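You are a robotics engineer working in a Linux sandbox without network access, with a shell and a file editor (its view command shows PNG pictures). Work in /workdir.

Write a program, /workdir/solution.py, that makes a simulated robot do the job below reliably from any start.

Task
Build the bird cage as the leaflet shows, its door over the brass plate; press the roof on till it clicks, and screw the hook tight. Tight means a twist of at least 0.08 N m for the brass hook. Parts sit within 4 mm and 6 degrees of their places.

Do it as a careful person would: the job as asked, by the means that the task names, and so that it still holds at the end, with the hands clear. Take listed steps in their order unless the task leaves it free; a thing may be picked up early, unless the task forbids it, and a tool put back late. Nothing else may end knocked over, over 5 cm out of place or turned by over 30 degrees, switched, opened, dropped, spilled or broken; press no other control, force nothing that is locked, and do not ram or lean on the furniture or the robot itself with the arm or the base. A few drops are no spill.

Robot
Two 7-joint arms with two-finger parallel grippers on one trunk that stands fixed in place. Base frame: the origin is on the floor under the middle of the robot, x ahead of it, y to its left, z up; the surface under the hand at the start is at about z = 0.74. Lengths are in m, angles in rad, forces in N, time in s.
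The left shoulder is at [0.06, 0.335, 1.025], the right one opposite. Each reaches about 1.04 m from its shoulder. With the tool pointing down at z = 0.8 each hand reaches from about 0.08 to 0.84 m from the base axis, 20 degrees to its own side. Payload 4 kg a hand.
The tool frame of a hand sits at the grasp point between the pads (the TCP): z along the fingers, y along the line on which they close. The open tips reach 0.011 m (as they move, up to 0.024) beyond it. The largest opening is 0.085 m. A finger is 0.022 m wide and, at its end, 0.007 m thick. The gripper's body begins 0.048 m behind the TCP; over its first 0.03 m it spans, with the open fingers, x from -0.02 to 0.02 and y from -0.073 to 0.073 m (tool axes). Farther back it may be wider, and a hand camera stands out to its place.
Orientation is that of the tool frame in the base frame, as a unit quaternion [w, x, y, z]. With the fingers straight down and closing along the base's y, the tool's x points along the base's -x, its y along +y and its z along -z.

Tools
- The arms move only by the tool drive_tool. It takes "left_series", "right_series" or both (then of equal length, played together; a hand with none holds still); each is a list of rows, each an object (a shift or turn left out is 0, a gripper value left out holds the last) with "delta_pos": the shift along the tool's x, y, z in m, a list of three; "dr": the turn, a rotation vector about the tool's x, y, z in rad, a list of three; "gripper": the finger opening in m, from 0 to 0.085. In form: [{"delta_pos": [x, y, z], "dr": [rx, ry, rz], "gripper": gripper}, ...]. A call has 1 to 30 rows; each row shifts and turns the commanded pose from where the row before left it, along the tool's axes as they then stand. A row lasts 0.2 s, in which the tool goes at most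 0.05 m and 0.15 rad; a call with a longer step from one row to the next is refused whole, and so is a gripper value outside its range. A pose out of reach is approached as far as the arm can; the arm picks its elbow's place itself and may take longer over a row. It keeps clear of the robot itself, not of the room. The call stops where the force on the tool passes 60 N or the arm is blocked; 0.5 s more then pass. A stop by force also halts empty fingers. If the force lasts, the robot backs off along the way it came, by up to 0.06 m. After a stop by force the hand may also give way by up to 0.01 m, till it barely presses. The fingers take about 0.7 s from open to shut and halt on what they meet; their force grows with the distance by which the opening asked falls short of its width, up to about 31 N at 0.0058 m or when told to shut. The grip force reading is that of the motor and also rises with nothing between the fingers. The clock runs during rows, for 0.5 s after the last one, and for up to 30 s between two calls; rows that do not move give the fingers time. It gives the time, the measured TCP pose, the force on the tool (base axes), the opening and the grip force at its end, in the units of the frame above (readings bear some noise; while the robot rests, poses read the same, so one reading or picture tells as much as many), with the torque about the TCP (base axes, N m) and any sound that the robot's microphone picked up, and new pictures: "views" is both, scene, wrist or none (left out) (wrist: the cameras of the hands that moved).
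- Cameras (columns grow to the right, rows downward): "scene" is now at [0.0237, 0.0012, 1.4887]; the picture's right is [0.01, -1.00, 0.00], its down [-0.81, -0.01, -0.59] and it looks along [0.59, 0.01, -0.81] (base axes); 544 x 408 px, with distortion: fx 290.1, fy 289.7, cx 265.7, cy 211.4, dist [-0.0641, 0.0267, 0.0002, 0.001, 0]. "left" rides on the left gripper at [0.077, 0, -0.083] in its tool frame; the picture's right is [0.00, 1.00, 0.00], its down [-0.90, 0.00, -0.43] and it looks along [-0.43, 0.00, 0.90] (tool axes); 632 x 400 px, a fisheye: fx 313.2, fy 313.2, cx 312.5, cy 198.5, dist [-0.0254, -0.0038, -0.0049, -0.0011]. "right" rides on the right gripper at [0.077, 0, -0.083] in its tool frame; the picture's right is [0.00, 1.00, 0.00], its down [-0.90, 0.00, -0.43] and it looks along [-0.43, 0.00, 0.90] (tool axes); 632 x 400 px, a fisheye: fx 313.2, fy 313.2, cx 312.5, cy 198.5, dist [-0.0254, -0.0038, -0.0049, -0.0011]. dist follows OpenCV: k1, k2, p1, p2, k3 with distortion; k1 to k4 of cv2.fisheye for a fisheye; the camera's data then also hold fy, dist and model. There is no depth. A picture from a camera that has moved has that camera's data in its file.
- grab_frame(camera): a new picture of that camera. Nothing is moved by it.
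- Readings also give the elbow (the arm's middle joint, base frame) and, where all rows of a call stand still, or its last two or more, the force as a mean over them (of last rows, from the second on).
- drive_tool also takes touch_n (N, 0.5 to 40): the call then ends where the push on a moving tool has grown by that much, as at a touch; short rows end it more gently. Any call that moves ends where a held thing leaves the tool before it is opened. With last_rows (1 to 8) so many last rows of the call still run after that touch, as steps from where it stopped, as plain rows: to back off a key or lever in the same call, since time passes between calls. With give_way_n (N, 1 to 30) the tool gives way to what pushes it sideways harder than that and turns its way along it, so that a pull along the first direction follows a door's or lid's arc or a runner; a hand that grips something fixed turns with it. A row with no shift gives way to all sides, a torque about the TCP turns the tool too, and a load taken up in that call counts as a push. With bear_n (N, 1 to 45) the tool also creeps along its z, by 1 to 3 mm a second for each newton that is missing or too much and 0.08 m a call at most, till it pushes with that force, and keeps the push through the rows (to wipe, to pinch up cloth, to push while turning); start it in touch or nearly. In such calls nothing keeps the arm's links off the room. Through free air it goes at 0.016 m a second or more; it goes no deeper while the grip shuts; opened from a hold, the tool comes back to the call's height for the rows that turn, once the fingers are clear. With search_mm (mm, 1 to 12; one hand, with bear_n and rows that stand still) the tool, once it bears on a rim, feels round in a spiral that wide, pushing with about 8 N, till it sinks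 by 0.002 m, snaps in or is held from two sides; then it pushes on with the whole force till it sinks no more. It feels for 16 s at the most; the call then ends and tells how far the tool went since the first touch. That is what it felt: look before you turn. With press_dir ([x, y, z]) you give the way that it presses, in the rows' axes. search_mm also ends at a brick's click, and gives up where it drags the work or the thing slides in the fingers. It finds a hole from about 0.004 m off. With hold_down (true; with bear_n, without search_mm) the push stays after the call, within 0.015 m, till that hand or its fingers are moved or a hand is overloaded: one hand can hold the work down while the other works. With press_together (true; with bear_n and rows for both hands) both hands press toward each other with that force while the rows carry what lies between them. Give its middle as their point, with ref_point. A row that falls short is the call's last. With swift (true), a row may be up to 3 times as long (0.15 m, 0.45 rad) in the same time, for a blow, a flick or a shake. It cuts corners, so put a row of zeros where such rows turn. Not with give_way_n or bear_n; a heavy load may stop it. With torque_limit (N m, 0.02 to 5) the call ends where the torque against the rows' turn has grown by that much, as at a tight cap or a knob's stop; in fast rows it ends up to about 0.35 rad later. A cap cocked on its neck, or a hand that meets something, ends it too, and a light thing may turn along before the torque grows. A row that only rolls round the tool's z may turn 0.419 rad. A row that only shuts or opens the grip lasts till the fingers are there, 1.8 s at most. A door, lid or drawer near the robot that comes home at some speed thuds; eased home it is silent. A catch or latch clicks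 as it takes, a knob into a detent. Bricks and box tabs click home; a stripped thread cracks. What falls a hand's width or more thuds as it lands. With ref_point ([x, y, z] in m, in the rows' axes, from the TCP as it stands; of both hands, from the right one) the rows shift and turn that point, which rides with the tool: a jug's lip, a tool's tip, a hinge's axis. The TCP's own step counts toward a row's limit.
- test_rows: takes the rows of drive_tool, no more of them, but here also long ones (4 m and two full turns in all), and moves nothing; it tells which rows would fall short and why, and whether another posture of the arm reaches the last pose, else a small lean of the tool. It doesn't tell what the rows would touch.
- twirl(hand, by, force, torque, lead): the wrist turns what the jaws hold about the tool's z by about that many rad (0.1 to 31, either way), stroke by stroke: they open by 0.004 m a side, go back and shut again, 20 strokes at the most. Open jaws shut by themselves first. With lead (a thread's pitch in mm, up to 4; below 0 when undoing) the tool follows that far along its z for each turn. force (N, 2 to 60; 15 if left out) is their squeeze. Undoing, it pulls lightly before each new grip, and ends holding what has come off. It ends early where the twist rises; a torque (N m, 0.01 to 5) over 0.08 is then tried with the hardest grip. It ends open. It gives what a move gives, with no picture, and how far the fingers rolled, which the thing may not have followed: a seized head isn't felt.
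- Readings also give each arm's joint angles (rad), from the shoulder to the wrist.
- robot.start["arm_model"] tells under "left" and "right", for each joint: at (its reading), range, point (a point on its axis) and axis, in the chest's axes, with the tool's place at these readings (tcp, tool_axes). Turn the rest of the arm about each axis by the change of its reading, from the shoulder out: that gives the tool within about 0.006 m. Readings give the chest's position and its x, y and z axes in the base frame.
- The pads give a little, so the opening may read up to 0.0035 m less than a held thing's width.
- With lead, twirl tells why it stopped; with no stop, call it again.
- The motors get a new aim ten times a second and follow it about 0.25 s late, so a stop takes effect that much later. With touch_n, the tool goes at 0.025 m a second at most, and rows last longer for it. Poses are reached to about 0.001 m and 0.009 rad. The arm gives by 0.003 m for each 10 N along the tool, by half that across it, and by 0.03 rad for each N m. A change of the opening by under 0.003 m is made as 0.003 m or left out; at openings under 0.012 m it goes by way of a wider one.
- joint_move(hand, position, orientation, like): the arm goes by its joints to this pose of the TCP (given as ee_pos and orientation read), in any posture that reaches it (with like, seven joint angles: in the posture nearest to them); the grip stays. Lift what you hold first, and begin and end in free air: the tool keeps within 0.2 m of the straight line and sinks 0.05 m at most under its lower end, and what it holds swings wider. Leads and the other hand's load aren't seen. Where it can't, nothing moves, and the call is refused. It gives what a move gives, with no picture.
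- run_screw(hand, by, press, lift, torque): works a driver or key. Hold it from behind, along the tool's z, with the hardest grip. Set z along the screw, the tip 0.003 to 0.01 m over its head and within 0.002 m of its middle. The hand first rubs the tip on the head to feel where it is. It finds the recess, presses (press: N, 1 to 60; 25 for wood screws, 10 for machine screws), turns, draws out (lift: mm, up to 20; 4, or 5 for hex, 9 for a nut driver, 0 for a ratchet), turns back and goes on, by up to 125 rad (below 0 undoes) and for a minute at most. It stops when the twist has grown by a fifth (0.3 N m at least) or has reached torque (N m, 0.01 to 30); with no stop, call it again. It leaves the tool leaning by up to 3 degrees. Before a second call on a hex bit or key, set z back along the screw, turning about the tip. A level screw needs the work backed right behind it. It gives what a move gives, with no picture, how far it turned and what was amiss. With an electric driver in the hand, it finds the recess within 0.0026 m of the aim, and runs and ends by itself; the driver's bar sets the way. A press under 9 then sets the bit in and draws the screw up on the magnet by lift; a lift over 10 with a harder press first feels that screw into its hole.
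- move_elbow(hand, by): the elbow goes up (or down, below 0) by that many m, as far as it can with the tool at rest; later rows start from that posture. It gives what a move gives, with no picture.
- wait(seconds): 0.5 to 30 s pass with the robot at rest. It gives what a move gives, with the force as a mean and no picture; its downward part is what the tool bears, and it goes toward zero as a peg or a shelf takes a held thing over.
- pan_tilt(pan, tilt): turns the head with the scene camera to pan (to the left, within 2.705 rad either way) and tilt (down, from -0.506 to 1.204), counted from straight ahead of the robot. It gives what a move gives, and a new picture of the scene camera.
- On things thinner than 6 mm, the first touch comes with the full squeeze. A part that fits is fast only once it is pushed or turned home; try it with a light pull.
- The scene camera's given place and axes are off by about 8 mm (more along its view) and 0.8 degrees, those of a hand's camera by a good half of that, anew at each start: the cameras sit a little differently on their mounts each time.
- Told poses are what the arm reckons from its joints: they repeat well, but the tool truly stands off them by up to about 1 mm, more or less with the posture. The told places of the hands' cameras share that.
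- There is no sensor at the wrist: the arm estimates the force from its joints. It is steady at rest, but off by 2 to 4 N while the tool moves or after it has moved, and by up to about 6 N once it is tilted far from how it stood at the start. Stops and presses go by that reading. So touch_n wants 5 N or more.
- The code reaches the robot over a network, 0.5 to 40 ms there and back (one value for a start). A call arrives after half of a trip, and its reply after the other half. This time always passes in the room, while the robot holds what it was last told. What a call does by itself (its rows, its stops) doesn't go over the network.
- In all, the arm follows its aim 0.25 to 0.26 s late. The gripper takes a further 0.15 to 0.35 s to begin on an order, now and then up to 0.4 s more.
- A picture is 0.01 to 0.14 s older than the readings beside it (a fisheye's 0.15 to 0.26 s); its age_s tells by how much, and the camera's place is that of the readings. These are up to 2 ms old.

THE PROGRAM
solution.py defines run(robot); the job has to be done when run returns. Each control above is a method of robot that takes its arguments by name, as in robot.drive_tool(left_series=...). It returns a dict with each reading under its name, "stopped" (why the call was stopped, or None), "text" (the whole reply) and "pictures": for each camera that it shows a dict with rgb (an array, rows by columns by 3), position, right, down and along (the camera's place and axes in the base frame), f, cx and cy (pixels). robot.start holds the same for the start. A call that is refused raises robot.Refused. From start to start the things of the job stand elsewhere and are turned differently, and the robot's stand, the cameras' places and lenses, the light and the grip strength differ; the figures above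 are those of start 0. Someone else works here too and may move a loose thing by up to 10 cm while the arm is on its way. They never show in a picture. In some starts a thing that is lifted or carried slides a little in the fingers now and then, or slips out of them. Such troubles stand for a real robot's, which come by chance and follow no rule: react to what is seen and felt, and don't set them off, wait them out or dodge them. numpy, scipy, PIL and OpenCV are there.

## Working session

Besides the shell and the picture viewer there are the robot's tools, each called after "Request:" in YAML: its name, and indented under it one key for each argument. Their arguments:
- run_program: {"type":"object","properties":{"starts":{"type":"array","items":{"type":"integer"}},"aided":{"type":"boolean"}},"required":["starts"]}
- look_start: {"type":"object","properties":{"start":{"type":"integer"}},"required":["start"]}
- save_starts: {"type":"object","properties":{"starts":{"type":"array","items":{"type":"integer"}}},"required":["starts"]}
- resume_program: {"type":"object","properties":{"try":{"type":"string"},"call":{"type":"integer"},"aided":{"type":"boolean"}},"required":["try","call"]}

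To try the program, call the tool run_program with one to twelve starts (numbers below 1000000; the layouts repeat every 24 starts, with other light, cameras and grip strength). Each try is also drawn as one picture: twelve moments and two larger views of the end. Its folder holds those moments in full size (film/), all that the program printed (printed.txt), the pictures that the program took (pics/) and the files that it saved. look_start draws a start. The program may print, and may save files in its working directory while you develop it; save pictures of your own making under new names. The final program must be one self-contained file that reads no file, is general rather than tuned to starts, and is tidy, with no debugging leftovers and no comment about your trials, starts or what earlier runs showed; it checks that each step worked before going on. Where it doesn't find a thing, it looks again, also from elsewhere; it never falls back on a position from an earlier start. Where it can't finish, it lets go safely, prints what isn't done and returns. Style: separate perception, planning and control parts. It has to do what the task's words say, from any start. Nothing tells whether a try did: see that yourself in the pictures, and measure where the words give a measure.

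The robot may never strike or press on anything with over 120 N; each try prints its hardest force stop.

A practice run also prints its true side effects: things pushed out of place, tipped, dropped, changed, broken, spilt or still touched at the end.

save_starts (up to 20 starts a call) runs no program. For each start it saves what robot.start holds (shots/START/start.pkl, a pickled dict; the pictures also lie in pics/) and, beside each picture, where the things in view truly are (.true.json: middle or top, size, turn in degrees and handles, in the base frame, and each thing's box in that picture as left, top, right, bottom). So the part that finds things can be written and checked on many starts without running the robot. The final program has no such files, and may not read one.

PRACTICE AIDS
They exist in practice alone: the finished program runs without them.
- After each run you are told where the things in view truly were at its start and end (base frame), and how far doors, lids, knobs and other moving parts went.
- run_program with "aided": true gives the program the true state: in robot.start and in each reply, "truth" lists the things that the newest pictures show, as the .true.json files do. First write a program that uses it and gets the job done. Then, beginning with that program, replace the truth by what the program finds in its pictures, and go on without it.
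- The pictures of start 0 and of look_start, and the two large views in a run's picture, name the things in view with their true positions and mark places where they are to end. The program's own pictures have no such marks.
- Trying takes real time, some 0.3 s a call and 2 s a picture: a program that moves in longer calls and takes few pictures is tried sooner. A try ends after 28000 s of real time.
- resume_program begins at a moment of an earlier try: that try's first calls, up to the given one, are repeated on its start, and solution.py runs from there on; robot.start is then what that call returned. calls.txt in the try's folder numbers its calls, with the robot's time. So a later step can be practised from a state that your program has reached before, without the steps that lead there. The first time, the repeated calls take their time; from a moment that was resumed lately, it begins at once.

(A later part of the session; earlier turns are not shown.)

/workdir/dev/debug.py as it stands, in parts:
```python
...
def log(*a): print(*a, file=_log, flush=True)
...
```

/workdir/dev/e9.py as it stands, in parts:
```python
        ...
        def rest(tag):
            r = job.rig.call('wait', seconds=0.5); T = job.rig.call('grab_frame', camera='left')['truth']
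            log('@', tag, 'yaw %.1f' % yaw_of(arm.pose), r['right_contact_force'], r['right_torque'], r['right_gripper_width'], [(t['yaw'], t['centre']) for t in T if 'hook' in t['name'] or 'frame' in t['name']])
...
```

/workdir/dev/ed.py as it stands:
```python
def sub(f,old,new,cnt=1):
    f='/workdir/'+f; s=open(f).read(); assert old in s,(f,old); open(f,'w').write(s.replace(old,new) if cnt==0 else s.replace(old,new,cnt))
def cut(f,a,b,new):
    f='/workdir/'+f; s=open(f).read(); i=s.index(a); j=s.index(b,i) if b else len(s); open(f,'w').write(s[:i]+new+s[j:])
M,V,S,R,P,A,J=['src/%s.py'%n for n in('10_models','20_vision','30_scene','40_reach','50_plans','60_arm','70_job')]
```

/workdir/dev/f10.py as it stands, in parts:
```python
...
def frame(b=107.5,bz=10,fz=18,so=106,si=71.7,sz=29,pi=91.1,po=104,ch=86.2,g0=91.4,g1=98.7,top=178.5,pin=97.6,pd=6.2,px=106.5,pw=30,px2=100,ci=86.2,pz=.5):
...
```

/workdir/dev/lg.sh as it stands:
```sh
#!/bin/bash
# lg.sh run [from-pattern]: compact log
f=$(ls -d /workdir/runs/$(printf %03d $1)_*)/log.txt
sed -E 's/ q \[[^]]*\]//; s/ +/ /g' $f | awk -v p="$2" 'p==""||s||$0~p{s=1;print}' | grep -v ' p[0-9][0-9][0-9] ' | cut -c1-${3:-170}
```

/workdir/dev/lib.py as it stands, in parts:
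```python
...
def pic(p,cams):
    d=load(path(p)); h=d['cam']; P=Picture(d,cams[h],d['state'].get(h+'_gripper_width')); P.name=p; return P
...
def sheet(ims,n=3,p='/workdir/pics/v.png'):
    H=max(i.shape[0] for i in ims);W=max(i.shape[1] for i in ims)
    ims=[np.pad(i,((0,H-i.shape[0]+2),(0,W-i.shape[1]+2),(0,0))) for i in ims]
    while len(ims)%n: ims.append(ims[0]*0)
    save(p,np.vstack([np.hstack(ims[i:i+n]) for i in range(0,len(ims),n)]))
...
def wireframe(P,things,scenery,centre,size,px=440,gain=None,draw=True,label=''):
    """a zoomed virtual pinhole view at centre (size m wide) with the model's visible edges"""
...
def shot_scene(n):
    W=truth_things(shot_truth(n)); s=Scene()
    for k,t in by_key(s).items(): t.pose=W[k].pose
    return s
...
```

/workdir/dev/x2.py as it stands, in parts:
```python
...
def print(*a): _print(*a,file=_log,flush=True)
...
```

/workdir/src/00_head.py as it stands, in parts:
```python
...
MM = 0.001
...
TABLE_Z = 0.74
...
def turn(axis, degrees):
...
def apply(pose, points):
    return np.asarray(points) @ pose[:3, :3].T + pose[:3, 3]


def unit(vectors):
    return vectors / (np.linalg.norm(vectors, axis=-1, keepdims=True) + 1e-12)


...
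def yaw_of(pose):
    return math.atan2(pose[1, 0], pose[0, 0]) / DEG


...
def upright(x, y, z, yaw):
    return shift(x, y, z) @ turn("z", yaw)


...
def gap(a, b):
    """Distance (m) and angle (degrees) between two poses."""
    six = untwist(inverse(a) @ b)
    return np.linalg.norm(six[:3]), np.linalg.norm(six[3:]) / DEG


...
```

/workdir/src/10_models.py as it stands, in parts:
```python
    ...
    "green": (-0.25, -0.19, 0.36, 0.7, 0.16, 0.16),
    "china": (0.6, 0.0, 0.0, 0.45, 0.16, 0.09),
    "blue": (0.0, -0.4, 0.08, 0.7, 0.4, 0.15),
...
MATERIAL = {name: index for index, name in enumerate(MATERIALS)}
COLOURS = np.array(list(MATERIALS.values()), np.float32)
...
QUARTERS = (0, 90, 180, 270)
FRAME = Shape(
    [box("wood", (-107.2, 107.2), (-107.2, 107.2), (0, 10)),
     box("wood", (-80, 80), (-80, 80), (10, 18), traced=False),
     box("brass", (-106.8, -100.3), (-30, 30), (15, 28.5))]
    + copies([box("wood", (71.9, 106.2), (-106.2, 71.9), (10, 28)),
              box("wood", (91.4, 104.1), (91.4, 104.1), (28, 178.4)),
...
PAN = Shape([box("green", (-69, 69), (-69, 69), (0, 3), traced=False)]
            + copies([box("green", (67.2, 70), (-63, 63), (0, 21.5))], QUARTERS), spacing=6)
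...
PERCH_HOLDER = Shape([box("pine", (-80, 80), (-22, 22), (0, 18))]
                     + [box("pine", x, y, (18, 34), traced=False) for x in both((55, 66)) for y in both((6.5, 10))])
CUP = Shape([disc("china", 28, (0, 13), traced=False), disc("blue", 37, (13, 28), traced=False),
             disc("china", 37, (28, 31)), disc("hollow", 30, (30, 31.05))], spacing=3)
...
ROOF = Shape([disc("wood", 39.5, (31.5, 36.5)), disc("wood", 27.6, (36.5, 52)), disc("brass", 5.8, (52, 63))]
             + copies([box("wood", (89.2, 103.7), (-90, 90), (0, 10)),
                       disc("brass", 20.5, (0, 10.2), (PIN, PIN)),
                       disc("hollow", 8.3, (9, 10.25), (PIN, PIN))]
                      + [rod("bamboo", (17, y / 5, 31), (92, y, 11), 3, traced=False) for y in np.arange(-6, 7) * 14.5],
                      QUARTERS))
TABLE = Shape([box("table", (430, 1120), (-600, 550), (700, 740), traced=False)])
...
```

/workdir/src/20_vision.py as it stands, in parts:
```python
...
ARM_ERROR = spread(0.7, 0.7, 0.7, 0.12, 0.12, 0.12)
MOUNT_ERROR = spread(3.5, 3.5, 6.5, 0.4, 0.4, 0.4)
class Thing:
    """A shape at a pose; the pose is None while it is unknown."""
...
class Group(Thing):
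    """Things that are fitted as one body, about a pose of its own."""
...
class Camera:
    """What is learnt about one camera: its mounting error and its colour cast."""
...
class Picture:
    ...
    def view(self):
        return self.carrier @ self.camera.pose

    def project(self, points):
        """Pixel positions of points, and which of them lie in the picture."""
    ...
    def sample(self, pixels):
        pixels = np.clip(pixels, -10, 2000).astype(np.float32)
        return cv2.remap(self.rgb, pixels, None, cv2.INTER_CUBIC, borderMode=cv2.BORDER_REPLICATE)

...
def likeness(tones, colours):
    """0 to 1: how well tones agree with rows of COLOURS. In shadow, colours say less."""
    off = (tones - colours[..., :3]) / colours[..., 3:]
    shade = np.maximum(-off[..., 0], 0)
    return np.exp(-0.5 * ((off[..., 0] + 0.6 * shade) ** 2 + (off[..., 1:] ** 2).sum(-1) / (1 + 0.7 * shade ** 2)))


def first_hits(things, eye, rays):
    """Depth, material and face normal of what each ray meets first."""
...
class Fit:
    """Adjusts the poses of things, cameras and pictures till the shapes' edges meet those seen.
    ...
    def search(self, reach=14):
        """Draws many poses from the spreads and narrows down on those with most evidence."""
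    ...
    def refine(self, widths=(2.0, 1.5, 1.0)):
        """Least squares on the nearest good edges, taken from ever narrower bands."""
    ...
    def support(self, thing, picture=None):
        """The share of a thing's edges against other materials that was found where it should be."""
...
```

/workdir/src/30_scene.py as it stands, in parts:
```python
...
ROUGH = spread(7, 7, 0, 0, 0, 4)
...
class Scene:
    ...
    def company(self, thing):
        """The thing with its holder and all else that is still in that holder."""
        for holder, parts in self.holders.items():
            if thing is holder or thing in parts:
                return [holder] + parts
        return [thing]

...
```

```bash
cd /workdir
cat > src/25_search.py <<'EOF'
# ======================================================================================
# Perception: searching the whole table by colour
# ======================================================================================

class Chart:
    """Views from above, at any height, of how well the pictures' colours suit each material."""
    CELL = 0.003
    LEVEL = 0.008
    X, Y = np.meshgrid(np.arange(0.25, 1.12, CELL), np.arange(-0.76, 0.74, CELL), indexing="ij")
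    RIM = 55        # cells around the part of the table that is searched

    def __init__(self, pictures, known):
        self.odds = {picture: self._odds(picture) * self._clear(picture, known) for picture in pictures}
        self.layers = {}

    @staticmethod
    def _odds(picture):
        """Log odds of each material at each pixel."""
        tones = picture.tones(cv2.GaussianBlur(picture.rgb, (0, 0), 0.6))
        likely = np.array([likeness(tones, colour) for colour in COLOURS]) + 0.02
        rivals = likely[[MATERIAL[name] for name in ("table", "wood", "bamboo", "brass", "green", "china")]]
        return np.log(0.2 + likely / rivals.mean(0)).astype(np.float32)

    @staticmethod
    def _clear(picture, known):
        """1 where a pixel shows the table or what stands on it, 0 where it shows the hand or a known thing."""
        a, b = (angles.ravel() for angles in np.meshgrid(np.arange(-1.1, 1.1, 0.02), np.arange(-0.7, 0.7, 0.02)))
        rays = np.c_[np.sin(a) * np.cos(b), np.sin(b), np.cos(a) * np.cos(b)] @ picture.view[:3, :3].T
        eye = picture.view[:3, 3]
        blocks = [Thing("hand", picture.pads, picture.tool)] + [thing for thing in known if thing.shape is not TABLE]
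        clear = np.ones(picture.rgb.shape[:2], np.float32)
        for pixel in picture.project(eye + rays[first_hits(blocks, eye, rays)[0] < 2])[0]:
            cv2.circle(clear, np.rint(pixel).astype(int).tolist(), 8, 0, -1)
        return clear

    def layer(self, material, level):
        if (material, level) not in self.layers:
            points = np.dstack([self.X, self.Y, np.full_like(self.X, TABLE_Z + level * self.LEVEL)])
            total, weights = 0, 0.3
            for picture, odds in self.odds.items():
                if (picture, level) not in self.layers:
                    pixels, inside = picture.project(points)
                    weight = inside * unit(picture.view[:3, 3] - points)[..., 2] ** 4
                    self.layers[picture, level] = np.clip(pixels, -10, 2000).astype(np.float32), weight.astype(np.float32)
                pixels, weight = self.layers[picture, level]
                total = total + weight * cv2.remap(odds[material], pixels, None, cv2.INTER_LINEAR)
                weights = weights + weight
            self.layers[material, level] = total / weights
        return self.layers[material, level]

    def _template(self, shape):
        """Points on a shape's top and on the table around it, about as many of each kind."""
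        x, y = np.meshgrid(*(np.arange(shape.low[i] - 0.013, shape.high[i] + 0.014, 2 * MM) for i in (0, 1)))
        eye = np.array([0, 0, 9.0])
        rays = unit(np.c_[x.ravel(), y.ravel(), np.zeros(x.size)] - eye)
        depth, material, _ = first_hits([Thing("sought", shape, np.eye(4))], eye, rays)
        bare = material == MATERIAL["unknown"]
        points = eye + rays * np.where(bare, 9 / -rays[:, 2], depth)[:, None]
        material[bare] = MATERIAL["table"]
        near, far = (cv2.dilate((~bare).reshape(x.shape).astype(np.uint8), np.ones((k, k))).ravel() for k in (5, 15))
        kinds = np.c_[material, np.rint(points[:, 2] / self.LEVEL).astype(int)]
        usable = ~bare | (far > near)
        chance, chosen = np.random.default_rng(0), []
        for kind in np.unique(kinds[usable], axis=0):
            members = np.flatnonzero(usable & (kinds == kind).all(1))
            chosen += list(chance.choice(members, min(int(2 * math.sqrt(len(members))), 80, len(members)), replace=False))
        return points[chosen, :2], kinds[chosen]

    def places(self, shape, yaws):
        """Yields the upright poses at which the colours suit the shape, the best first."""
        points, kinds = self._template(shape)
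        rim, (rows, columns) = self.RIM, self.X.shape
        scores = np.zeros((len(yaws), rows - 2 * rim, columns - 2 * rim), np.float32)
        for score, yaw in zip(scores, yaws):
            cells = np.rint(points @ turn("z", yaw)[:2, :2].T / self.CELL).astype(int).clip(-rim, rim) + rim
            for (i, j), kind in zip(cells, kinds):
                score += self.layer(*kind)[i:i + score.shape[0], j:j + score.shape[1]]
        x, y = self.X[rim:-rim, rim:-rim], self.Y[rim:-rim, rim:-rim]
        while scores.max() > 0:
            k, i, j = np.unravel_index(scores.argmax(), scores.shape)
            yield upright(x[i, j], y[i, j], TABLE_Z, yaws[k])
            alike = abs((np.array(yaws) - yaws[k] + 180) % 360 - 180) < 10
            scores[alike[:, None, None] & (np.hypot(x - x[i, j], y - y[i, j]) < 0.016)] = -np.inf


EOF
cat > dev/s1.py <<'EOF'
exec(open('/workdir/dev/lib.py').read())
import time
for st in map(int,sys.argv[1:]):
    cams={h:Camera(h) for h in('left','right')}
    P=[pic(f'23s{st}/p00{k}',cams) for k in range(4)]
    t=time.time()
    for c in cams.values(): Fit([p for p in P if p.camera is c],[],[],{c:MOUNT_ERROR},True).search(40).search(24).search(10).refine()
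    T=shot_scene(st); out=[]; known=[]
    for th,yaws in((T.frame,range(-135,-45,4)),(T.pan,range(-135,-45,5)),(T.roof,range(-135,-45,4)),(T.rack,range(-180,180,4)),(T.perch_holder,range(-180,0,5)),(T.door_holder,range(-180,180,6)),(T.cups[0],[0])):
        g=Group(T.company(th),th.pose); res=[]; ch=Chart(P,known)
        for pose in itertools.islice(ch.places(g.shape,list(yaws)),4):
            g.pose=pose; near=sorted(P,key=lambda p:np.linalg.norm(p.view[:2,3]-pose[:2,3]))[:2]
            fit=Fit(near,[g],known+[T.table],{g:ROUGH,**{p:ARM_ERROR for p in near}}).search().refine(); pose=g.pose
            ref=min([th]+(T.cups if th.shape is CUP else []),key=lambda q:gap(q.pose,pose)[0])
            sym={FRAME:90,PAN:90,ROOF:90,PERCH_HOLDER:180,CUP:1}.get(th.shape,360)
            res.append('%.0f/%.0f:%02.0f'%(gap(ref.pose,pose)[0]/MM,(yaw_of(pose)-yaw_of(ref.pose)+sym/2)%sym-sym/2,100*fit.support(g)))
        out.append(th.name.split()[-2 if 'holder' in th.name else -1][:4]+' '+' '.join(res)); known+=T.company(th)
    print(st,' | '.join(out),'t %.1f'%(time.time()-t))
EOF
python3 dev/s1.py 0 1 2 3 4 5 6 7 8 9 10 11
```

```text
0 fram 1/-0:75 1/-0:76 1/-0:75 1/-0:75 | pan 1/0:91 1/-0:92 1/0:93 1/0:93 | roof 1/-0:80 1/-0:80 1/-0:80 1/-0:80 | rack 1/0:73 11/-180:49 16/-162:20 10/178:37 | perc 3/0:90 14/0:71 16/0:74 24/0:61 | door 1/0:87 1/0:87 1/0:86 1/-180:58 | cup 1/-0:87 33/-0:16 2/0:89 63/-0:04 t 25.3
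1 fram 0/0:74 0/0:73 0/0:80 1/0:79 | pan 1/0:90 1/0:89 1/0:90 1/0:89 | roof 1/0:85 1/0:86 1/0:86 1/0:86 | rack 3/0:71 12/-180:43 12/-180:42 15/-170:18 | perc 4/0:85 19/0:65 17/0:55 12/-0:69 | door 1/0:77 1/1:78 1/0:77 2/180:45 | cup 1/-0:85 8/-0:60 31/-0:19 3/0:81 t 24.4
2 fram 0/0:70 1/0:70 1/0:70 1/0:70 | pan 1/0:73 1/0:76 1/-0:78 1/0:75 | roof 1/-0:79 1/-0:79 1/-0:79 1/-0:79 | rack 1/-0:75 11/180:48 1/90:33 8/176:33 | perc 2/-0:91 2/-0:91 12/-0:69 11/-0:69 | door 1/1:73 1/1:73 0/0:74 1/-180:46 | cup 1/0:95 34/0:17 45/0:08 1/-0:94 t 17.3
3 fram 0/-0:70 1/-0:71 1/-0:70 1/-0:79 | pan 1/0:74 1/1:76 1/0:76 1/1:77 | roof 1/-0:81 0/-0:81 1/-0:81 0/-0:81 | rack 1/0:64 9/-180:43 9/-180:44 11/-177:29 | perc 0/0:84 1/0:88 19/0:73 30/0:60 | door 1/0:85 2/0:85 2/0:86 2/-180:50 | cup 31/0:16 31/-0:20 56/0:02 68/0:03 t 17.5
4 fram 1/0:79 1/0:79 1/0:79 1/0:85 | pan 4/0:51 3/0:66 3/-0:66 3/5:29 | roof 1/-0:83 1/-0:83 1/-0:83 1/-0:83 | rack 9/-180:51 1/0:69 10/-180:51 11/-179:31 | perc 2/0:94 23/0:71 18/0:78 2/0:94 | door 0/0:84 0/0:85 1/-179:51 1/0:84 | cup 1/0:94 1/-0:94 160/-0:04 332/-0:00 t 16.3
5 fram 1/-0:79 1/0:79 1/0:80 1/0:80 | pan 1/0:84 1/0:86 1/0:85 1/0:84 | roof 1/-0:84 1/-0:84 1/-0:84 1/-0:84 | rack 9/-180:45 1/0:70 10/-179:43 8/174:28 | perc 2/-0:82 2/-0:82 3/-0:82 29/-0:68 | door 1/-0:83 1/-0:81 21/0:40 1/-180:42 | cup 407/0:04 361/0:00 381/0:00 416/-0:00 t 16.6
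6 fram 1/0:76 1/0:76 1/0:76 1/0:76 | pan 1/0:86 0/0:85 0/0:86 0/0:86 | roof 1/-0:76 1/-0:76 1/-0:76 1/-0:76 | rack 0/0:71 10/-180:41 12/-180:28 9/-177:30 | perc 2/0:92 2/0:92 17/0:78 33/0:59 | door 1/-0:76 1/-0:75 1/-0:75 1/-0:76 | cup 1/-0:85 34/0:13 34/0:16 35/0:11 t 16.5
7 fram 0/-0:72 0/-0:71 0/-0:72 0/-0:73 | pan 0/0:86 0/0:86 0/0:83 0/0:84 | roof 0/-0:83 0/-0:83 0/-0:82 0/-0:83 | rack 1/0:70 10/-180:44 9/-177:27 11/-180:43 | perc 1/1:86 18/0:67 18/0:69 1/1:89 | door 1/0:87 1/0:87 1/0:86 1/-180:55 | cup 1/0:92 0/0:90 33/-0:21 51/-0:08 t 16.9
8 fram 1/-0:73 0/0:73 0/0:73 1/0:74 | pan 1/1:88 1/1:89 1/0:88 6/8:28 | roof 1/0:81 1/0:81 1/0:81 1/0:81 | rack 1/0:75 11/-180:47 7/-171:29 12/-180:46 | perc 2/0:89 2/0:88 19/0:69 2/0:89 | door 1/0:68 1/0:67 24/0:34 1/-180:35 | cup 33/-0:21 33/-0:25 0/0:89 55/-0:11 t 16.6
9 fram 0/0:69 0/0:68 0/0:69 1/0:69 | pan 2/-0:88 2/-0:87 2/-0:87 1/-0:87 | roof 0/0:70 0/0:69 1/0:69 1/0:69 | rack 1/-0:73 9/180:44 14/180:39 7/175:32 | perc 2/-0:85 2/-0:84 2/-0:84 30/-0:57 | door 1/0:75 1/0:76 1/0:75 1/0:76 | cup 1/0:80 370/-0:00 400/-0:07 411/0:05 t 15.6
10 fram 1/-0:76 1/-0:76 1/-0:76 1/-0:83 | pan 0/-0:69 1/0:86 0/0:72 0/-0:73 | roof 1/-0:84 1/-0:84 1/-0:84 557/9:16 | rack 1/-0:71 10/180:46 10/180:46 13/-172:25 | perc 2/0:89 2/0:89 2/0:90 31/0:58 | door 1/0:81 1/0:83 2/-179:50 2/0:83 | cup 2/-0:94 45/-0:11 505/0:07 67/0:06 t 15.3
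11 fram 0/0:81 0/0:81 0/0:81 0/0:84 | pan 1/-0:77 2/-0:78 2/-0:77 1/-0:78 | roof 0/-0:81 0/-0:81 0/-0:81 0/-0:81 | rack 2/0:77 12/-180:47 13/-177:37 18/-153:23 | perc 5/0:83 5/0:84 13/0:76 5/0:83 | door 1/0:84 1/0:84 3/180:45 1/0:82 | cup 1/-0:86 33/0:34 33/-0:26 11/0:56 t 14.9
```

```bash
cd /workdir && cat > dev/s2.py <<'EOF'
exec(open('/workdir/dev/lib.py').read())
ims=[]
for st in range(12):
    cams={h:Camera(h) for h in('left','right')}
    P=[pic(f'23s{st}/p00{k}',cams) for k in (2,3)]
    Fit(P,[],[],{cams['right']:MOUNT_ERROR},True).search(40).search(24).search(10).refine()
    T=shot_scene(st); c=T.cups[1]; Fit(P[:1],[c],[T.table],{c:ROUGH}).search().refine()
    a=np.arange(40)*2*np.pi/40
    o=[P[0].tones(P[0].sample(P[0].project(apply(c.pose,np.c_[r*np.cos(a),r*np.sin(a),0*a+31]*MM))[0][None]))[0] for r in (3,8,12,14,15.5,17,18.5,21,25,30)]
    print(st,np.array([x[:,0].mean() for x in o]),o[1].mean(0),o[5].mean(0),o[5].std(0))
    ims.append(wireframe(P[0],[c],[],c.pose[:3,3]+(0,0,.03),.09,240,draw=False))
sheet(ims,6)
EOF
python3 dev/s2.py
```

```text
0 [-1.04 -1.12  0.07  0.24  0.24  0.2   0.14  0.   -0.25 -0.17] [-1.12  0.21  0.  ] [ 0.2   0.05 -0.03] [0.47 0.09 0.04]
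1 [-0.99 -0.62 -0.39  0.12  0.7   0.84  0.52 -0.37 -0.36 -0.34] [-0.62  0.1   0.01] [ 0.84  0.05 -0.03] [0.13 0.02 0.01]
2 [-0.54 -0.64 -0.31  0.28  0.69  0.8   0.61 -0.03 -0.18 -0.13] [-0.64  0.09  0.  ] [ 0.8   0.06 -0.04] [0.1  0.01 0.01]
3 [-0.52 -0.54 -0.31  0.15  0.71  0.88  0.58 -0.24 -0.31 -0.24] [-0.54  0.06 -0.01] [ 0.88  0.09 -0.04] [0.17 0.02 0.01]
4 [-1.14 -0.54 -0.54  0.19  0.74  0.87  0.55 -0.23 -0.19 -0.09] [-0.54  0.19 -0.02] [ 0.87  0.1  -0.04] [0.14 0.01 0.01]
5 [-0.66 -0.65 -0.4   0.19  0.74  0.91  0.62 -0.42 -0.27 -0.22] [-0.65  0.19  0.01] [ 0.91  0.1  -0.04] [0.1  0.03 0.01]
6 [-0.95 -0.48 -0.27  0.38  0.74  0.81  0.58 -0.12 -0.23 -0.12] [-0.48  0.19 -0.02] [ 0.81  0.1  -0.04] [0.09 0.02 0.01]
7 [-1.04 -0.46 -0.36  0.24  0.73  0.85  0.55 -0.4  -0.33 -0.26] [-0.46  0.16 -0.02] [ 0.85  0.07 -0.03] [0.13 0.03 0.01]
8 [-0.99 -0.64 -0.38  0.24  0.61  0.73  0.5  -0.29 -0.2  -0.08] [-0.64  0.12  0.02] [ 0.73  0.07 -0.04] [0.17 0.02 0.01]
9 [-1.28 -0.8  -0.45  0.26  0.59  0.66  0.46 -0.1  -0.23 -0.11] [-0.8   0.14  0.01] [ 0.66  0.04 -0.02] [0.12 0.01 0.01]
10 [-0.8  -0.86 -0.64  0.22  0.82  0.94  0.63 -0.36 -0.2  -0.1 ] [-0.86  0.17  0.01] [ 0.94  0.09 -0.06] [0.08 0.01 0.01]
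11 [-0.48 -0.62 -0.47  0.07  0.64  0.83  0.47 -0.8  -0.84 -0.71] [-0.62  0.02  0.02] [ 0.83  0.11 -0.06] [0.16 0.01 0.01]
```

View /workdir/pics/v.png

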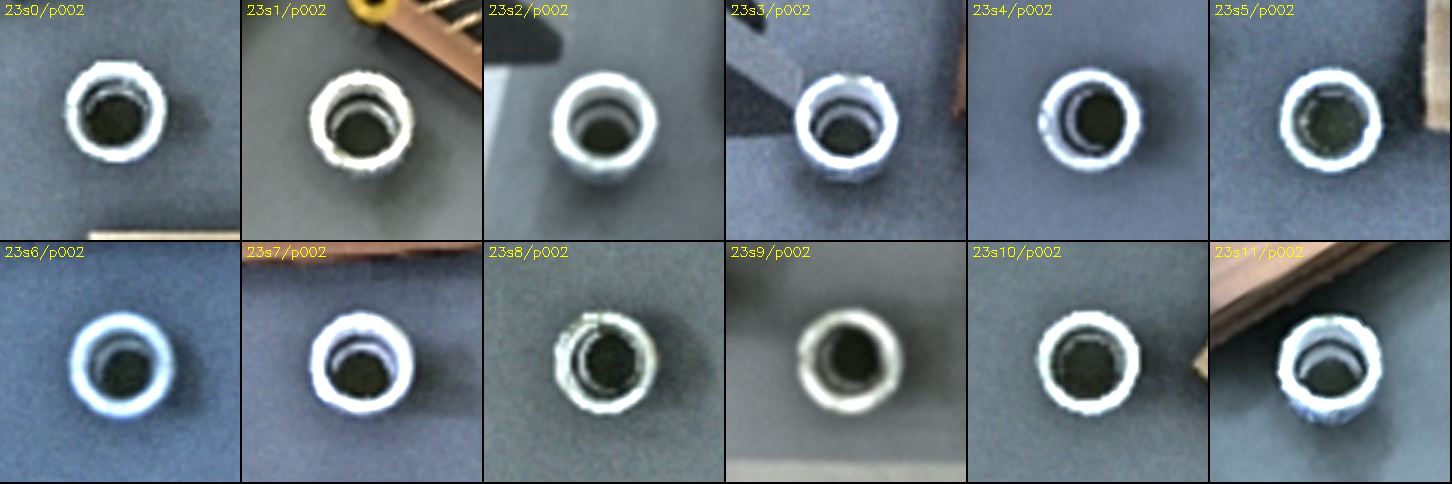

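```bash
cd /workdir && python3 - <<'EOF'
exec(open('dev/ed.py').read())
sub(M,'"china": (0.6, 0.0, 0.0, 0.45, 0.16, 0.09),','"china": (0.8, 0.05, -0.03, 0.22, 0.16, 0.09),')
EOF
cat > dev/s3.py <<'EOF'
exec(open('/workdir/dev/lib.py').read())
import time
for st in map(int,sys.argv[1:]):
    cams={h:Camera(h) for h in('left','right')}
    P=[pic(f'23s{st}/p00{k}',cams) for k in range(4)]
    t=time.time()
    for c in cams.values(): Fit([p for p in P if p.camera is c],[],[],{c:MOUNT_ERROR},True).search(40).search(24).search(10).refine()
    T=shot_scene(st); out=[]; known=[t for t in T.things if t.shape is not CUP]
    th=T.cups[0]; g=Group(T.company(th),th.pose); res=[]; ch=Chart(P,known)
    for pose in itertools.islice(ch.places(g.shape,[0]),6):
            g.pose=pose; near=sorted(P,key=lambda p:np.linalg.norm(p.view[:2,3]-pose[:2,3]))[:2]
            fit=Fit(near,[g],known+[T.table],{g:ROUGH,**{p:ARM_ERROR for p in near}}).search().refine(); pose=g.pose
            k=int(np.argmin([gap(q.pose,pose)[0] for q in T.cups]))
            res.append('%d %.0f:%02.0f'%(k,gap(T.cups[k].pose,pose)[0]/MM,100*fit.support(g)))
    ch=Chart(P,[]); F=T.frame.pose; br=[]
    for q in QUARTERS:
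        pts=apply(F@turn('z',q),np.c_[np.full(13,-103.5),np.linspace(-27,27,13),np.full(13,28.5)]*MM); v=[]
        for p in P:
            px,ins=p.project(pts); v.append((likeness(p.tones(p.sample(px[None])[0]),COLOURS[MATERIAL['brass']])*ins).mean())
        br.append(np.array(v))
    print(st,' | '.join(res),'brass',*br)
EOF
python3 dev/s3.py 0 1 2 3 4 5 6 7 8 9 10 11
```

```text
0 1 2:86 | 0 2:88 | 1 34:16 | 1 62:01 | 1 82:00 | 1 59:00 brass [0.91 0.29 0.32 0.14] [0.31 0.27 0.25 0.21] [0.39 0.38 0.21 0.15] [0.32 0.11 0.1  0.2 ]
1 1 2:84 | 1 32:16 | 1 32:17 | 1 30:16 | 1 56:01 | 1 33:11 brass [0.94 0.13 0.26 0.12] [0.37 0.35 0.22 0.18] [0.29 0.35 0.26 0.15] [0.36 0.17 0.11 0.06]
2 0 2:94 | 1 1:95 | 0 34:17 | 0 61:00 | 1 500:00 | 0 84:01 brass [0.97 0.3  0.51 0.05] [0.37 0.32 0.24 0.21] [0.35 0.38 0.27 0.17] [0.43 0.22 0.12 0.08]
3 0 3:91 | 0 30:18 | 0 51:00 | 0 57:00 | 0 79:00 | 0 119:01 brass [0.84 0.45 0.53 0.09] [0.43 0.36 0.27 0.21] [0.44 0.43 0.11 0.13] [0.38 0.19 0.11 0.08]
4 1 1:95 | 1 127:00 | 1 114:00 | 1 143:00 | 1 169:00 | 0 329:00 brass [0.88 0.22 0.54 0.04] [0.42 0.34 0.23 0.21] [0.43 0.4  0.22 0.16] [0.37 0.08 0.06 0.06]
5 0 34:18 | 0 393:00 | 0 353:00 | 0 408:00 | 0 374:00 | 0 359:00 brass [0.97 0.63 0.61 0.04] [0.41 0.35 0.27 0.23] [0.41 0.45 0.28 0.18] [0.38 0.21 0.07 0.05]
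6 1 1:85 | 1 33:13 | 1 34:11 | 1 34:11 | 1 56:01 | 1 33:14 brass [0.87 0.02 0.64 0.11] [0.4  0.35 0.28 0.23] [0.48 0.43 0.17 0.18] [0.41 0.26 0.13 0.09]
7 1 1:92 | 0 2:89 | 0 48:00 | 0 31:21 | 1 55:00 | 1 34:12 brass [0.93 0.5  0.63 0.04] [0.43 0.36 0.29 0.31] [0.44 0.42 0.27 0.16] [0.42 0.22 0.11 0.08]
8 0 2:89 | 0 34:19 | 0 57:02 | 0 67:01 | 0 35:19 | 1 84:00 brass [0.96 0.58 0.4  0.05] [0.41 0.35 0.23 0.18] [0.44 0.44 0.04 0.13] [0.34 0.19 0.09 0.06]
9 1 1:80 | 0 376:00 | 0 394:00 | 0 407:00 | 0 360:00 | 0 426:00 brass [0.97 0.63 0.32 0.04] [0.35 0.3  0.22 0.2 ] [0.38 0.41 0.1  0.14] [0.33 0.17 0.09 0.07]
10 1 2:94 | 0 498:03 | 0 51:03 | 0 468:00 | 1 62:00 | 0 511:00 brass [0.96 0.27 0.41 0.06] [0.37 0.29 0.24 0.21] [0.39 0.41 0.13 0.11] [0.34 0.17 0.09 0.07]
11 1 1:87 | 1 33:20 | 1 58:01 | 1 34:19 | 1 88:00 | 1 34:21 brass [0.96 0.04 0.47 0.08] [0.37 0.32 0.22 0.2 ] [0.4  0.4  0.21 0.15] [0.39 0.18 0.09 0.07]
```

```bash
cd /workdir && python3 - <<'EOF'
exec(open('dev/ed.py').read())
cut('src/25_search.py','        """Log odds of each material at each pixel."""','    @staticmethod\n    def _clear','''        """Log odds of each material against the bare table, or any other colour, at each pixel."""
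        tones = picture.tones(cv2.GaussianBlur(picture.rgb, (0, 0), 0.6))
        likely = np.array([likeness(tones, colour) for colour in COLOURS]) + 0.1
        return np.log(likely / np.maximum(likely[MATERIAL["table"]], 0.35)).astype(np.float32)

''')
EOF
python3 dev/s3.py 0 1 2 3 4 5 6 7 8 9 10 11 | cut -c1-80 & python3 dev/s1.py 0 1 2 3 4 5 6 7 8 9 10 11 > /tmp/s1.txt; wait; cat /tmp/s1.txt
```

```text
0 1 441:50 | 1 411:57 | 1 2:87 | 1 474:37 | 1 443:26 | 1 472:45 brass [0.91 0.3 
1 1 326:33 | 0 759:26 | 1 356:55 | 1 342:35 | 1 324:44 | 0 729:36 brass [0.95 0.
2 0 350:27 | 0 385:47 | 0 370:34 | 0 330:32 | 0 357:33 | 0 353:42 brass [0.97 0.
3 0 401:43 | 0 3:91 | 0 441:47 | 0 390:22 | 0 409:30 | 0 372:44 brass [0.84 0.43
4 1 435:16 | 1 1:95 | 0 437:38 | 1 435:44 | 1 446:33 | 0 438:54 brass [0.88 0.22
5 0 345:45 | 0 440:27 | 0 458:05 | 0 341:29 | 0 362:35 | 0 367:33 brass [0.97 0.
6 1 166:11 | 1 400:45 | 1 1:83 | 1 157:10 | 1 173:07 | 1 408:39 brass [0.87 0.02
7 1 1:92 | 0 2:89 | 0 346:21 | 0 342:40 | 1 319:47 | 0 344:49 brass [0.93 0.5  0
8 0 354:49 | 0 364:52 | 0 342:38 | 0 396:41 | 0 394:28 | 0 325:44 brass [0.96 0.
9 0 396:31 | 0 392:27 | 0 412:28 | 0 426:18 | 0 432:47 | 0 382:39 brass [0.98 0.
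10 0 376:50 | 1 2:94 | 0 382:38 | 0 373:56 | 0 383:39 | 0 357:43 brass [0.94 0.2
11 1 327:33 | 1 318:29 | 1 351:35 | 1 349:58 | 1 347:32 | 1 341:29 brass [0.96 0
0 fram 1/-0:75 1/-0:75 1/-0:79 1/-0:75 | pan 1/0:91 1/-0:92 1/0:93 1/0:93 | roof 1/-0:80 512/-13:19 1/-0:80 484/6:07 | rack 1/0:72 11/-180:49 21/-171:31 16/-172:21 | perc 3/0:90 15/0:65 17/0:74 51/0:41 | door 1/0:87 1/0:87 1/0:87 1/-180:58 | cup 442/-0:28 407/0:52 437/-0:23 471/0:45 t 19.5
1 fram 0/0:74 0/0:74 4/-7:13 0/0:80 | pan 1/0:90 1/0:89 1/0:89 1/0:89 | roof 0/0:86 520/4:14 522/5:10 516/-4:09 | rack 3/0:70 12/-180:42 9/176:27 13/-180:42 | perc 4/0:86 3/0:90 19/0:64 666/0:24 | door 1/0:78 0/1:77 1/0:78 1/0:78 | cup 313/0:34 355/-0:50 762/0:27 335/-0:35 t 17.2
2 fram 0/0:70 0/0:70 1/0:69 0/2:46 | pan 1/0:73 1/-0:78 1/0:76 1/0:79 | roof 1/-0:79 473/-1:26 1/-0:79 451/-2:16 | rack 0/-0:75 11/180:47 1/-0:75 21/180:34 | perc 3/-0:92 3/-0:91 3/-0:92 10/-0:69 | door 1/1:73 1/0:73 1/1:74 2/-180:48 | cup 345/0:26 382/-0:46 367/0:32 328/0:32 t 16.0
3 fram 0/-0:71 1/-0:71 1/-0:70 6/-13:11 | pan 1/0:76 1/0:76 1/0:76 1/1:76 | roof 1/-0:81 505/14:21 1/-0:81 511/15:14 | rack 1/0:64 9/-180:43 5/175:26 9/-180:43 | perc 0/0:85 1/0:88 19/0:73 30/0:59 | door 1/0:85 2/0:85 2/0:86 2/-180:50 | cup 401/0:45 441/-0:34 2/0:91 406/-0:35 t 16.0
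4 fram 1/0:79 1/0:79 1/0:79 1/0:79 | pan 2/-0:63 2/-0:66 2/0:64 2/0:65 | roof 1/-0:83 552/-26:28 1/-0:83 567/-29:05 | rack 1/0:69 9/-180:51 10/-180:51 10/-180:51 | perc 2/0:94 18/-0:78 19/0:74 2/-0:94 | door 0/0:84 0/1:85 0/-179:55 1/0:84 | cup 0/-0:95 418/0:29 438/0:38 436/-0:41 t 16.6
5 fram 1/-0:79 1/-0:80 1/0:79 1/0:80 | pan 1/0:86 1/0:85 0/0:84 0/0:86 | roof 1/-0:84 569/17:18 577/20:10 568/13:09 | rack 0/0:68 10/-180:44 10/-180:45 8/-174:26 | perc 3/-0:83 3/-0:83 3/-0:83 30/-0:69 | door 1/0:81 1/-0:82 1/-180:42 1/0:81 | cup 344/0:47 339/0:32 455/-0:19 442/-0:23 t 16.5
6 fram 0/0:76 1/0:76 3/-6:19 1/0:76 | pan 1/0:86 0/0:86 0/0:86 0/0:86 | roof 1/-0:76 519/-12:17 1/-0:76 508/-11:13 | rack 0/0:70 10/-180:41 10/-180:42 10/176:27 | perc 1/0:90 1/0:92 23/0:76 25/0:62 | door 1/-0:75 1/-0:74 1/-0:76 1/179:39 | cup 167/0:09 1/-0:83 391/0:35 416/-0:27 t 18.7
7 fram 0/-0:72 0/-0:72 0/-0:72 1/-0:79 | pan 0/0:82 0/0:85 1/0:81 1/0:83 | roof 0/-0:82 519/-12:14 526/-21:07 518/-12:17 | rack 1/0:70 10/-180:43 10/-180:44 7/-169:22 | perc 1/1:90 18/0:69 18/0:67 28/0:65 | door 1/0:86 1/0:85 1/0:85 1/-180:55 | cup 1/0:92 338/-0:38 321/0:25 341/0:59 t 17.2
8 fram 1/-0:74 0/0:74 0/0:79 0/0:73 | pan 1/1:87 1/0:84 1/1:89 1/1:89 | roof 1/0:81 514/-4:17 520/-12:09 498/-6:11 | rack 0/0:69 11/-180:47 11/-180:46 8/-177:33 | perc 2/0:87 2/0:86 20/0:68 2/0:87 | door 1/0:69 1/0:69 1/0:70 1/-180:36 | cup 370/-0:34 343/0:41 343/-0:35 362/0:49 t 17.0
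9 fram 0/0:68 0/0:69 1/0:67 0/0:69 | pan 2/-0:86 2/-0:87 2/-0:87 1/-0:86 | roof 0/0:70 571/25:16 0/0:70 580/23:10 | rack 1/-0:73 9/180:45 7/175:31 1/-0:73 | perc 2/-0:85 18/-0:69 2/-0:84 28/-0:68 | door 1/0:76 1/0:75 1/0:75 1/-180:44 | cup 395/0:30 393/0:31 419/0:19 430/-0:53 t 17.0
10 fram 1/-0:76 1/-0:76 1/-0:76 1/-0:83 | pan 0/-0:69 1/-0:83 13/-0:65 2/-1:54 | roof 1/-0:84 558/9:14 554/3:11 561/11:13 | rack 1/-0:71 10/180:46 10/180:46 4/173:28 | perc 2/0:89 2/0:91 11/0:69 30/0:67 | door 1/0:83 1/0:83 2/0:83 2/-179:49 | cup 357/0:49 381/0:44 368/0:47 391/0:29 t 16.5
11 fram 1/0:80 0/0:81 0/0:84 1/-5:25 | pan 0/-0:85 2/-0:79 2/-0:78 2/-0:78 | roof 1/-0:81 556/-12:12 551/-16:09 0/-0:81 | rack 2/1:77 11/-180:47 12/-180:47 11/175:27 | perc 3/0:86 3/0:87 15/0:59 30/0:73 | door 1/0:82 1/0:84 3/180:45 1/0:82 | cup 333/0:43 350/0:33 316/-0:31 349/-0:59 t 16.4
```

```bash
cd /workdir && python3 - <<'EOF'
exec(open('dev/ed.py').read())
cut('src/25_search.py','        """Log odds of each material against','    @staticmethod\n    def _clear','''        """Log odds at each pixel: of each material against the bare table, and of the table against the rest."""
        tones = picture.tones(cv2.GaussianBlur(picture.rgb, (0, 0), 0.6))
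        likely = np.array([likeness(tones, colour) for colour in COLOURS]) + 0.1
        table = likely[MATERIAL["table"]]
        odds = likely / np.maximum(table, 0.35)
        odds[MATERIAL["table"]] = table / np.maximum(table, np.maximum(likely[MATERIAL["china"]], 0.35))
        return np.log(odds).astype(np.float32)

''')
sub('src/25_search.py','np.arange(0.25, 1.12, CELL)','np.arange(0.25, 1.06, CELL)')
EOF
python3 dev/s3.py 0 1 2 3 4 5 | cut -c1-70 & python3 dev/s3.py 6 7 8 9 10 11 | cut -c1-70 > /tmp/s1.txt; wait; cat /tmp/s1.txt
```

```text
0 1 2:86 | 0 2:88 | 0 470:32 | 1 475:51 | 1 186:55 | 1 178:50 brass [0
1 1 316:37 | 1 307:33 | 0 759:26 | 1 190:41 | 1 293:43 | 1 356:52 bras
2 0 350:25 | 0 2:96 | 0 330:32 | 0 343:27 | 1 1:94 | 0 179:35 brass [0
3 0 3:91 | 0 197:38 | 1 2:90 | 0 362:41 | 0 147:46 | 0 234:46 brass [0
4 1 1:95 | 1 261:41 | 1 413:46 | 1 153:41 | 1 413:34 | 0 1:92 brass [0
5 1 1:94 | 0 1:97 | 1 229:44 | 0 250:44 | 1 155:53 | 0 323:40 brass [0
6 1 1:85 | 1 203:22 | 1 408:38 | 1 436:37 | 1 114:36 | 1 354:38 brass 
7 1 1:92 | 0 2:89 | 1 312:40 | 1 219:44 | 0 323:28 | 1 174:43 brass [0
8 0 364:49 | 0 396:42 | 0 316:45 | 1 2:86 | 0 347:38 | 0 228:43 brass 
9 1 282:30 | 0 379:39 | 0 396:32 | 0 391:35 | 0 771:23 | 0 411:24 bras
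10 1 2:94 | 0 356:43 | 0 1:95 | 0 343:38 | 0 372:56 | 1 184:35 brass [
11 1 319:43 | 1 311:45 | 1 350:58 | 1 331:38 | 1 277:46 | 1 180:47 bra
```

```bash
cd /workdir && cat > dev/s4.py <<'EOF'
exec(open('/workdir/dev/lib.py').read())
ims=[]
for st in map(int,sys.argv[1:]):
    cams={h:Camera(h) for h in('left','right')}
    P=[pic(f'23s{st}/p00{k}',cams) for k in range(4)]
    for c in cams.values(): Fit([p for p in P if p.camera is c],[],[],{c:MOUNT_ERROR},True).search(40).search(24).search(10).refine()
    T=shot_scene(st); known=[t for t in T.things if t.shape is not CUP]; ch=Chart(P,known)
    print(st,[tuple((p[:2,3]*1000).round()) and '%.2f,%.2f'%tuple(p[:2,3]) for p in itertools.islice(ch.places(CUP,[0]),6)],[c.pose[:2,3] for c in T.cups])
    for m,l in(('china',4),('table',0),('hollow',4)):
        a=np.clip(128+ch.layer(MATERIAL[m],l)*100,0,255).astype(np.uint8)[::-1,::-1]; ims.append(np.dstack([a]*3))
sheet(ims,3)
EOF
python3 dev/s4.py 1 9 11
```

```text
1 ['0.88,-0.13', '0.87,-0.16', '0.71,0.57', '0.71,-0.35', '0.87,-0.18', '0.88,-0.05'] [array([ 0.47, -0.15]), array([ 0.57, -0.21])]
9 ['0.72,-0.35', '0.87,-0.12', '0.89,-0.08', '0.87,-0.10', '0.71,0.57', '0.87,-0.00'] [array([ 0.49, -0.17]), array([ 0.46, -0.24])]
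11 ['0.89,-0.09', '0.88,-0.14', '0.86,0.01', '0.86,-0.01', '0.78,-0.33', '0.72,-0.26'] [array([ 0.46, -0.16]), array([ 0.56, -0.17])]
```

View /workdir/pics/v.png

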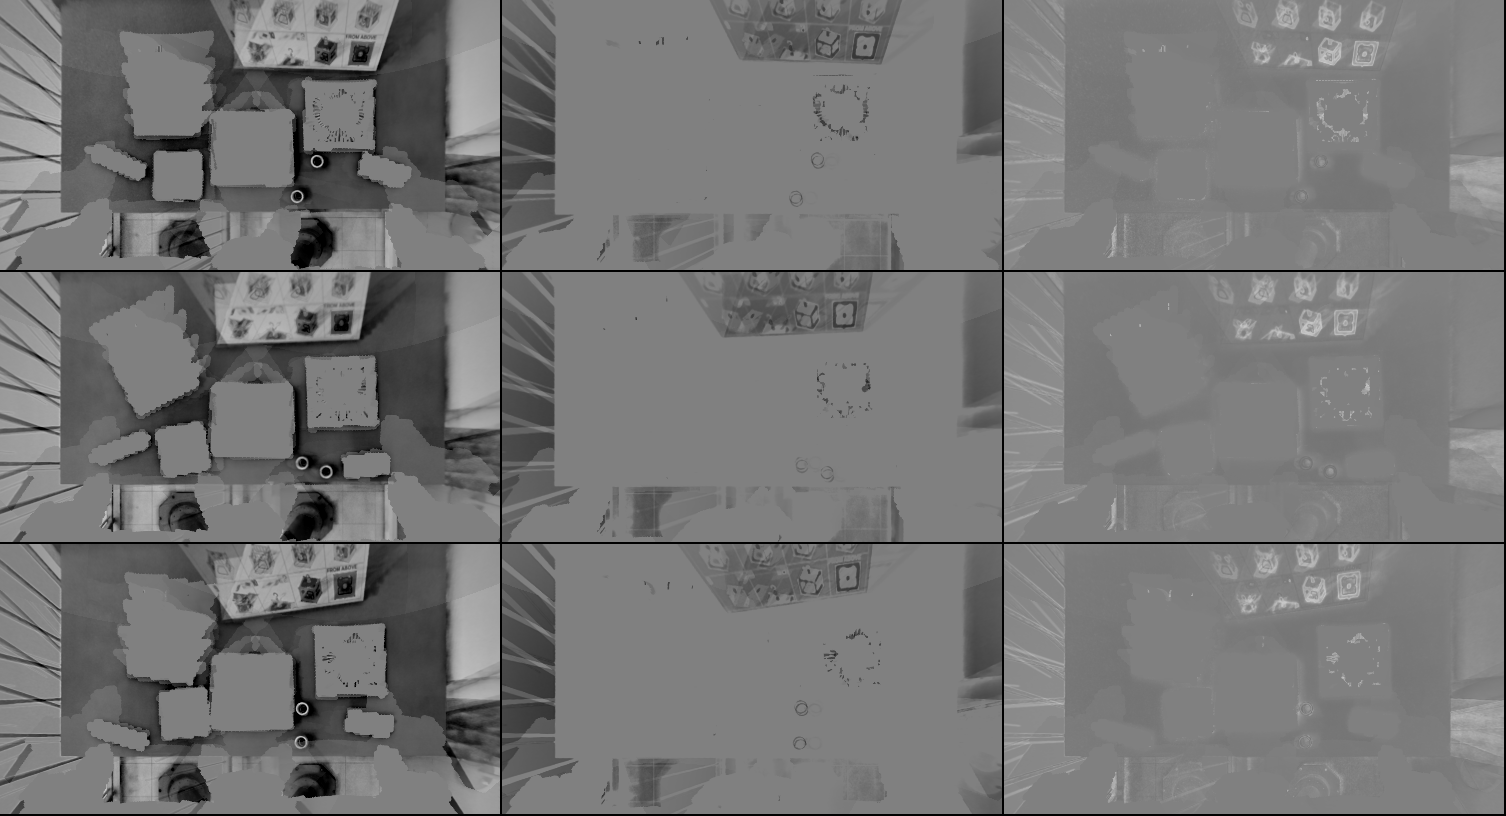

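```bash
cd /workdir && python3 - <<'EOF'
exec(open('dev/ed.py').read())
f='src/25_search.py'
sub(f,'''        odds[MATERIAL["table"]] = table / np.maximum(table, np.maximum(likely[MATERIAL["china"]], 0.35))
''','''        odds[[MATERIAL["table"], MATERIAL["hollow"]]] = table / np.maximum(table, likely[MATERIAL["china"]].clip(0.35))
''')
sub(f,'''            self.layers[material, level] = total / weights
''','''            layer = total / weights
            self.layers[material, level] = (layer + cv2.dilate(layer, np.ones((3, 3)))) / 2
''')
EOF
python3 dev/s3.py 0 1 2 3 4 5 | cut -c1-70 & python3 dev/s3.py 6 7 8 9 10 11 | cut -c1-70 > /tmp/s1.txt; wait; cat /tmp/s1.txt
```

```text
0 1 2:86 | 0 2:88 | 0 664:00 | 0 605:25 | 0 591:20 | 0 570:09 brass [0
1 0 1:95 | 1 2:84 | 0 650:47 | 1 629:00 | 1 308:39 | 1 279:41 brass [0
2 1 1:94 | 0 2:94 | 0 579:26 | 1 565:00 | 0 336:33 | 0 556:11 brass [0
3 0 3:91 | 1 2:91 | 0 162:35 | 0 89:07 | 0 414:26 | 0 93:06 brass [0.8
4 1 1:95 | 0 1:94 | 1 262:43 | 1 125:21 | 1 266:32 brass [0.88 0.22 0.
5 0 1:97 | 1 1:92 | 0 691:00 | 1 242:00 | 0 678:00 brass [0.95 0.64 0.
6 1 1:85 | 0 1:88 | 0 33:14 | 0 648:11 | 0 587:33 | 0 624:00 brass [0.
7 1 1:92 | 0 2:89 | 0 631:50 | 0 593:30 | 0 534:11 | 0 570:06 brass [0
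8 1 2:84 | 0 2:89 | 0 657:00 | 0 582:11 | 0 601:38 | 0 91:41 brass [0.
9 1 1:80 | 0 2:72 | 0 645:13 | 1 196:28 | 0 643:00 | 0 626:25 brass [0
10 1 2:94 | 0 1:96 | 0 596:18 | 0 613:00 | 0 625:50 | 0 644:00 brass [
11 1 1:87 | 0 1:90 | 1 127:30 | 1 243:39 | 1 122:52 | 1 233:33 brass [
```

```bash
cd /workdir; df -h . | tail -1; du -sh runs; ls runs/023_start5 runs/023_start5/pics | head -30; dev/lg.sh 15 "== lower \[.roof" 200 | head -24; echo; dev/lg.sh 19 "== lower" 260 | head -16; echo; dev/lg.sh 20 "" 330 | grep -A1 twirl | head; echo;  grep -h "drive 1  " runs/014_start0/log.txt | sed -E 's/.* w ([0-9.]+) .*/\1/' | tr '\n' ' '; grep -h "left the" runs/*/log.txt | head -3
```

```text
/dev/vda        252G  2.3G   79G   3% /
830M	runs
runs/023_start5:
calls.txt
film
film.png
log.txt
p000.pkl
p001.pkl
p002.pkl
p003.pkl
p004.pkl
p005.pkl
p006.pkl
p007.pkl
p008.pkl
p009.pkl
pics
printed.txt
solution.py

runs/023_start5/pics:
000_left.json
000_left.png
000_right.json
000_right.png
000_scene.json
000_scene.png
009_left.json
009_left.png
013_left.json
013_left.png


 #1 r twirl 0 {'by': 3, 'force': 15, 'torque': 0.12, 'lead': 1.0} [0.6121, -0.017, 1.0025] F [0.1, -0.6, 1.0] [-0.01, 0.13, 0.06] w 0.0397 ey -0.16 t 994.7
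 >> fingers rolled: 3.002 | strokes: 3
--
 twirled [0.6121, -0.017, 1.0026] [0.1, -0.5, 0.9] [-0.02, 0.12, 0.06] [{'name': 'brass hook', 'centre': [0.612, -0.016, 1.009], 'size': [0.038, 0.026, 0.063], 'yaw': 75.0, 'tilt': 0, 'foot_top_z': [0.977, 1.04]}, {'name': 'cage frame', 'centre': [0.612, -0.016, 0.834], 'size': [0.216, 0.216, 0.189], 'yaw': -91.0, 'tilt': 0, 'fo
 #4 r twirl 0 {'by': 6, 'force': 15, 'torque': 0.12, 'lead': 1.0} [0.611, -0.0167, 1.0026] F [1.0, 0.4, 2.1] [-0.11, 0.22, -0.04] w 0.038 ey -0.16 t 1027.9
 >> fingers rolled: 6.004 | strokes: 3
--
 twirled [0.611, -0.0167, 1.0027] [1.0, 0.2, 2.3] [-0.09, 0.23, -0.05] [{'name': 'brass hook', 'centre': [0.612, -0.016, 1.008], 'size': [0.038, 0.026, 0.063], 'yaw': 86.0, 'tilt': 0, 'foot_top_z': [0.976, 1.039]}, {'name': 'cage frame', 'centre': [0.612, -0.016, 0.834], 'size': [0.216, 0.216, 0.189], 'yaw': -91.0, 'tilt': 0, 'f
 #7 r twirl 0 {'by': 15, 'force': 15, 'torque': 0.12, 'lead': 1.0} [0.6119, -0.0165, 1.0011] F [1.3, 0.9, -0.1] [-0.34, 0.34, -0.15] w 0.038 ey -0.15 t 1089.4
 >> fingers rolled: 13.614 | strokes: 5

0.03 0.03 0.0027 0.0027 0.0027 0.0111 0.0853 0.03 0.03 0.0061 0.0061 0.0061 0.0061 0.0061 0.0141 0.03 0.03 0.0057 0.0141 0.03 0.03 0.0061 0.0061 0.0061 0.0141 0.03 0.03 0.0061 0.0061 0.0141 0.03 0.03 0.0057 0.0141 0.0605 0.0601 0.0363 0.0456 0.0605 0.0605 0.0363 0.0363 0.0451 0.0353 0.0353 0.012 0.0115 0.0115 0.0115 0.0204 0.0304 0.0304 0.0061 0.0061 0.0141 0.03 0.0296 0.0141       >> stopped in row 3 (right hand): the held thing left the tool; the commanded pose is now the measured oneawk: warning: escape sequence `\[' treated as plain `['
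awk: cmd. line:1: (FILENAME=- FNR=1) fatal: invalid regexp: unbalanced [: /== lower [.roof/
```

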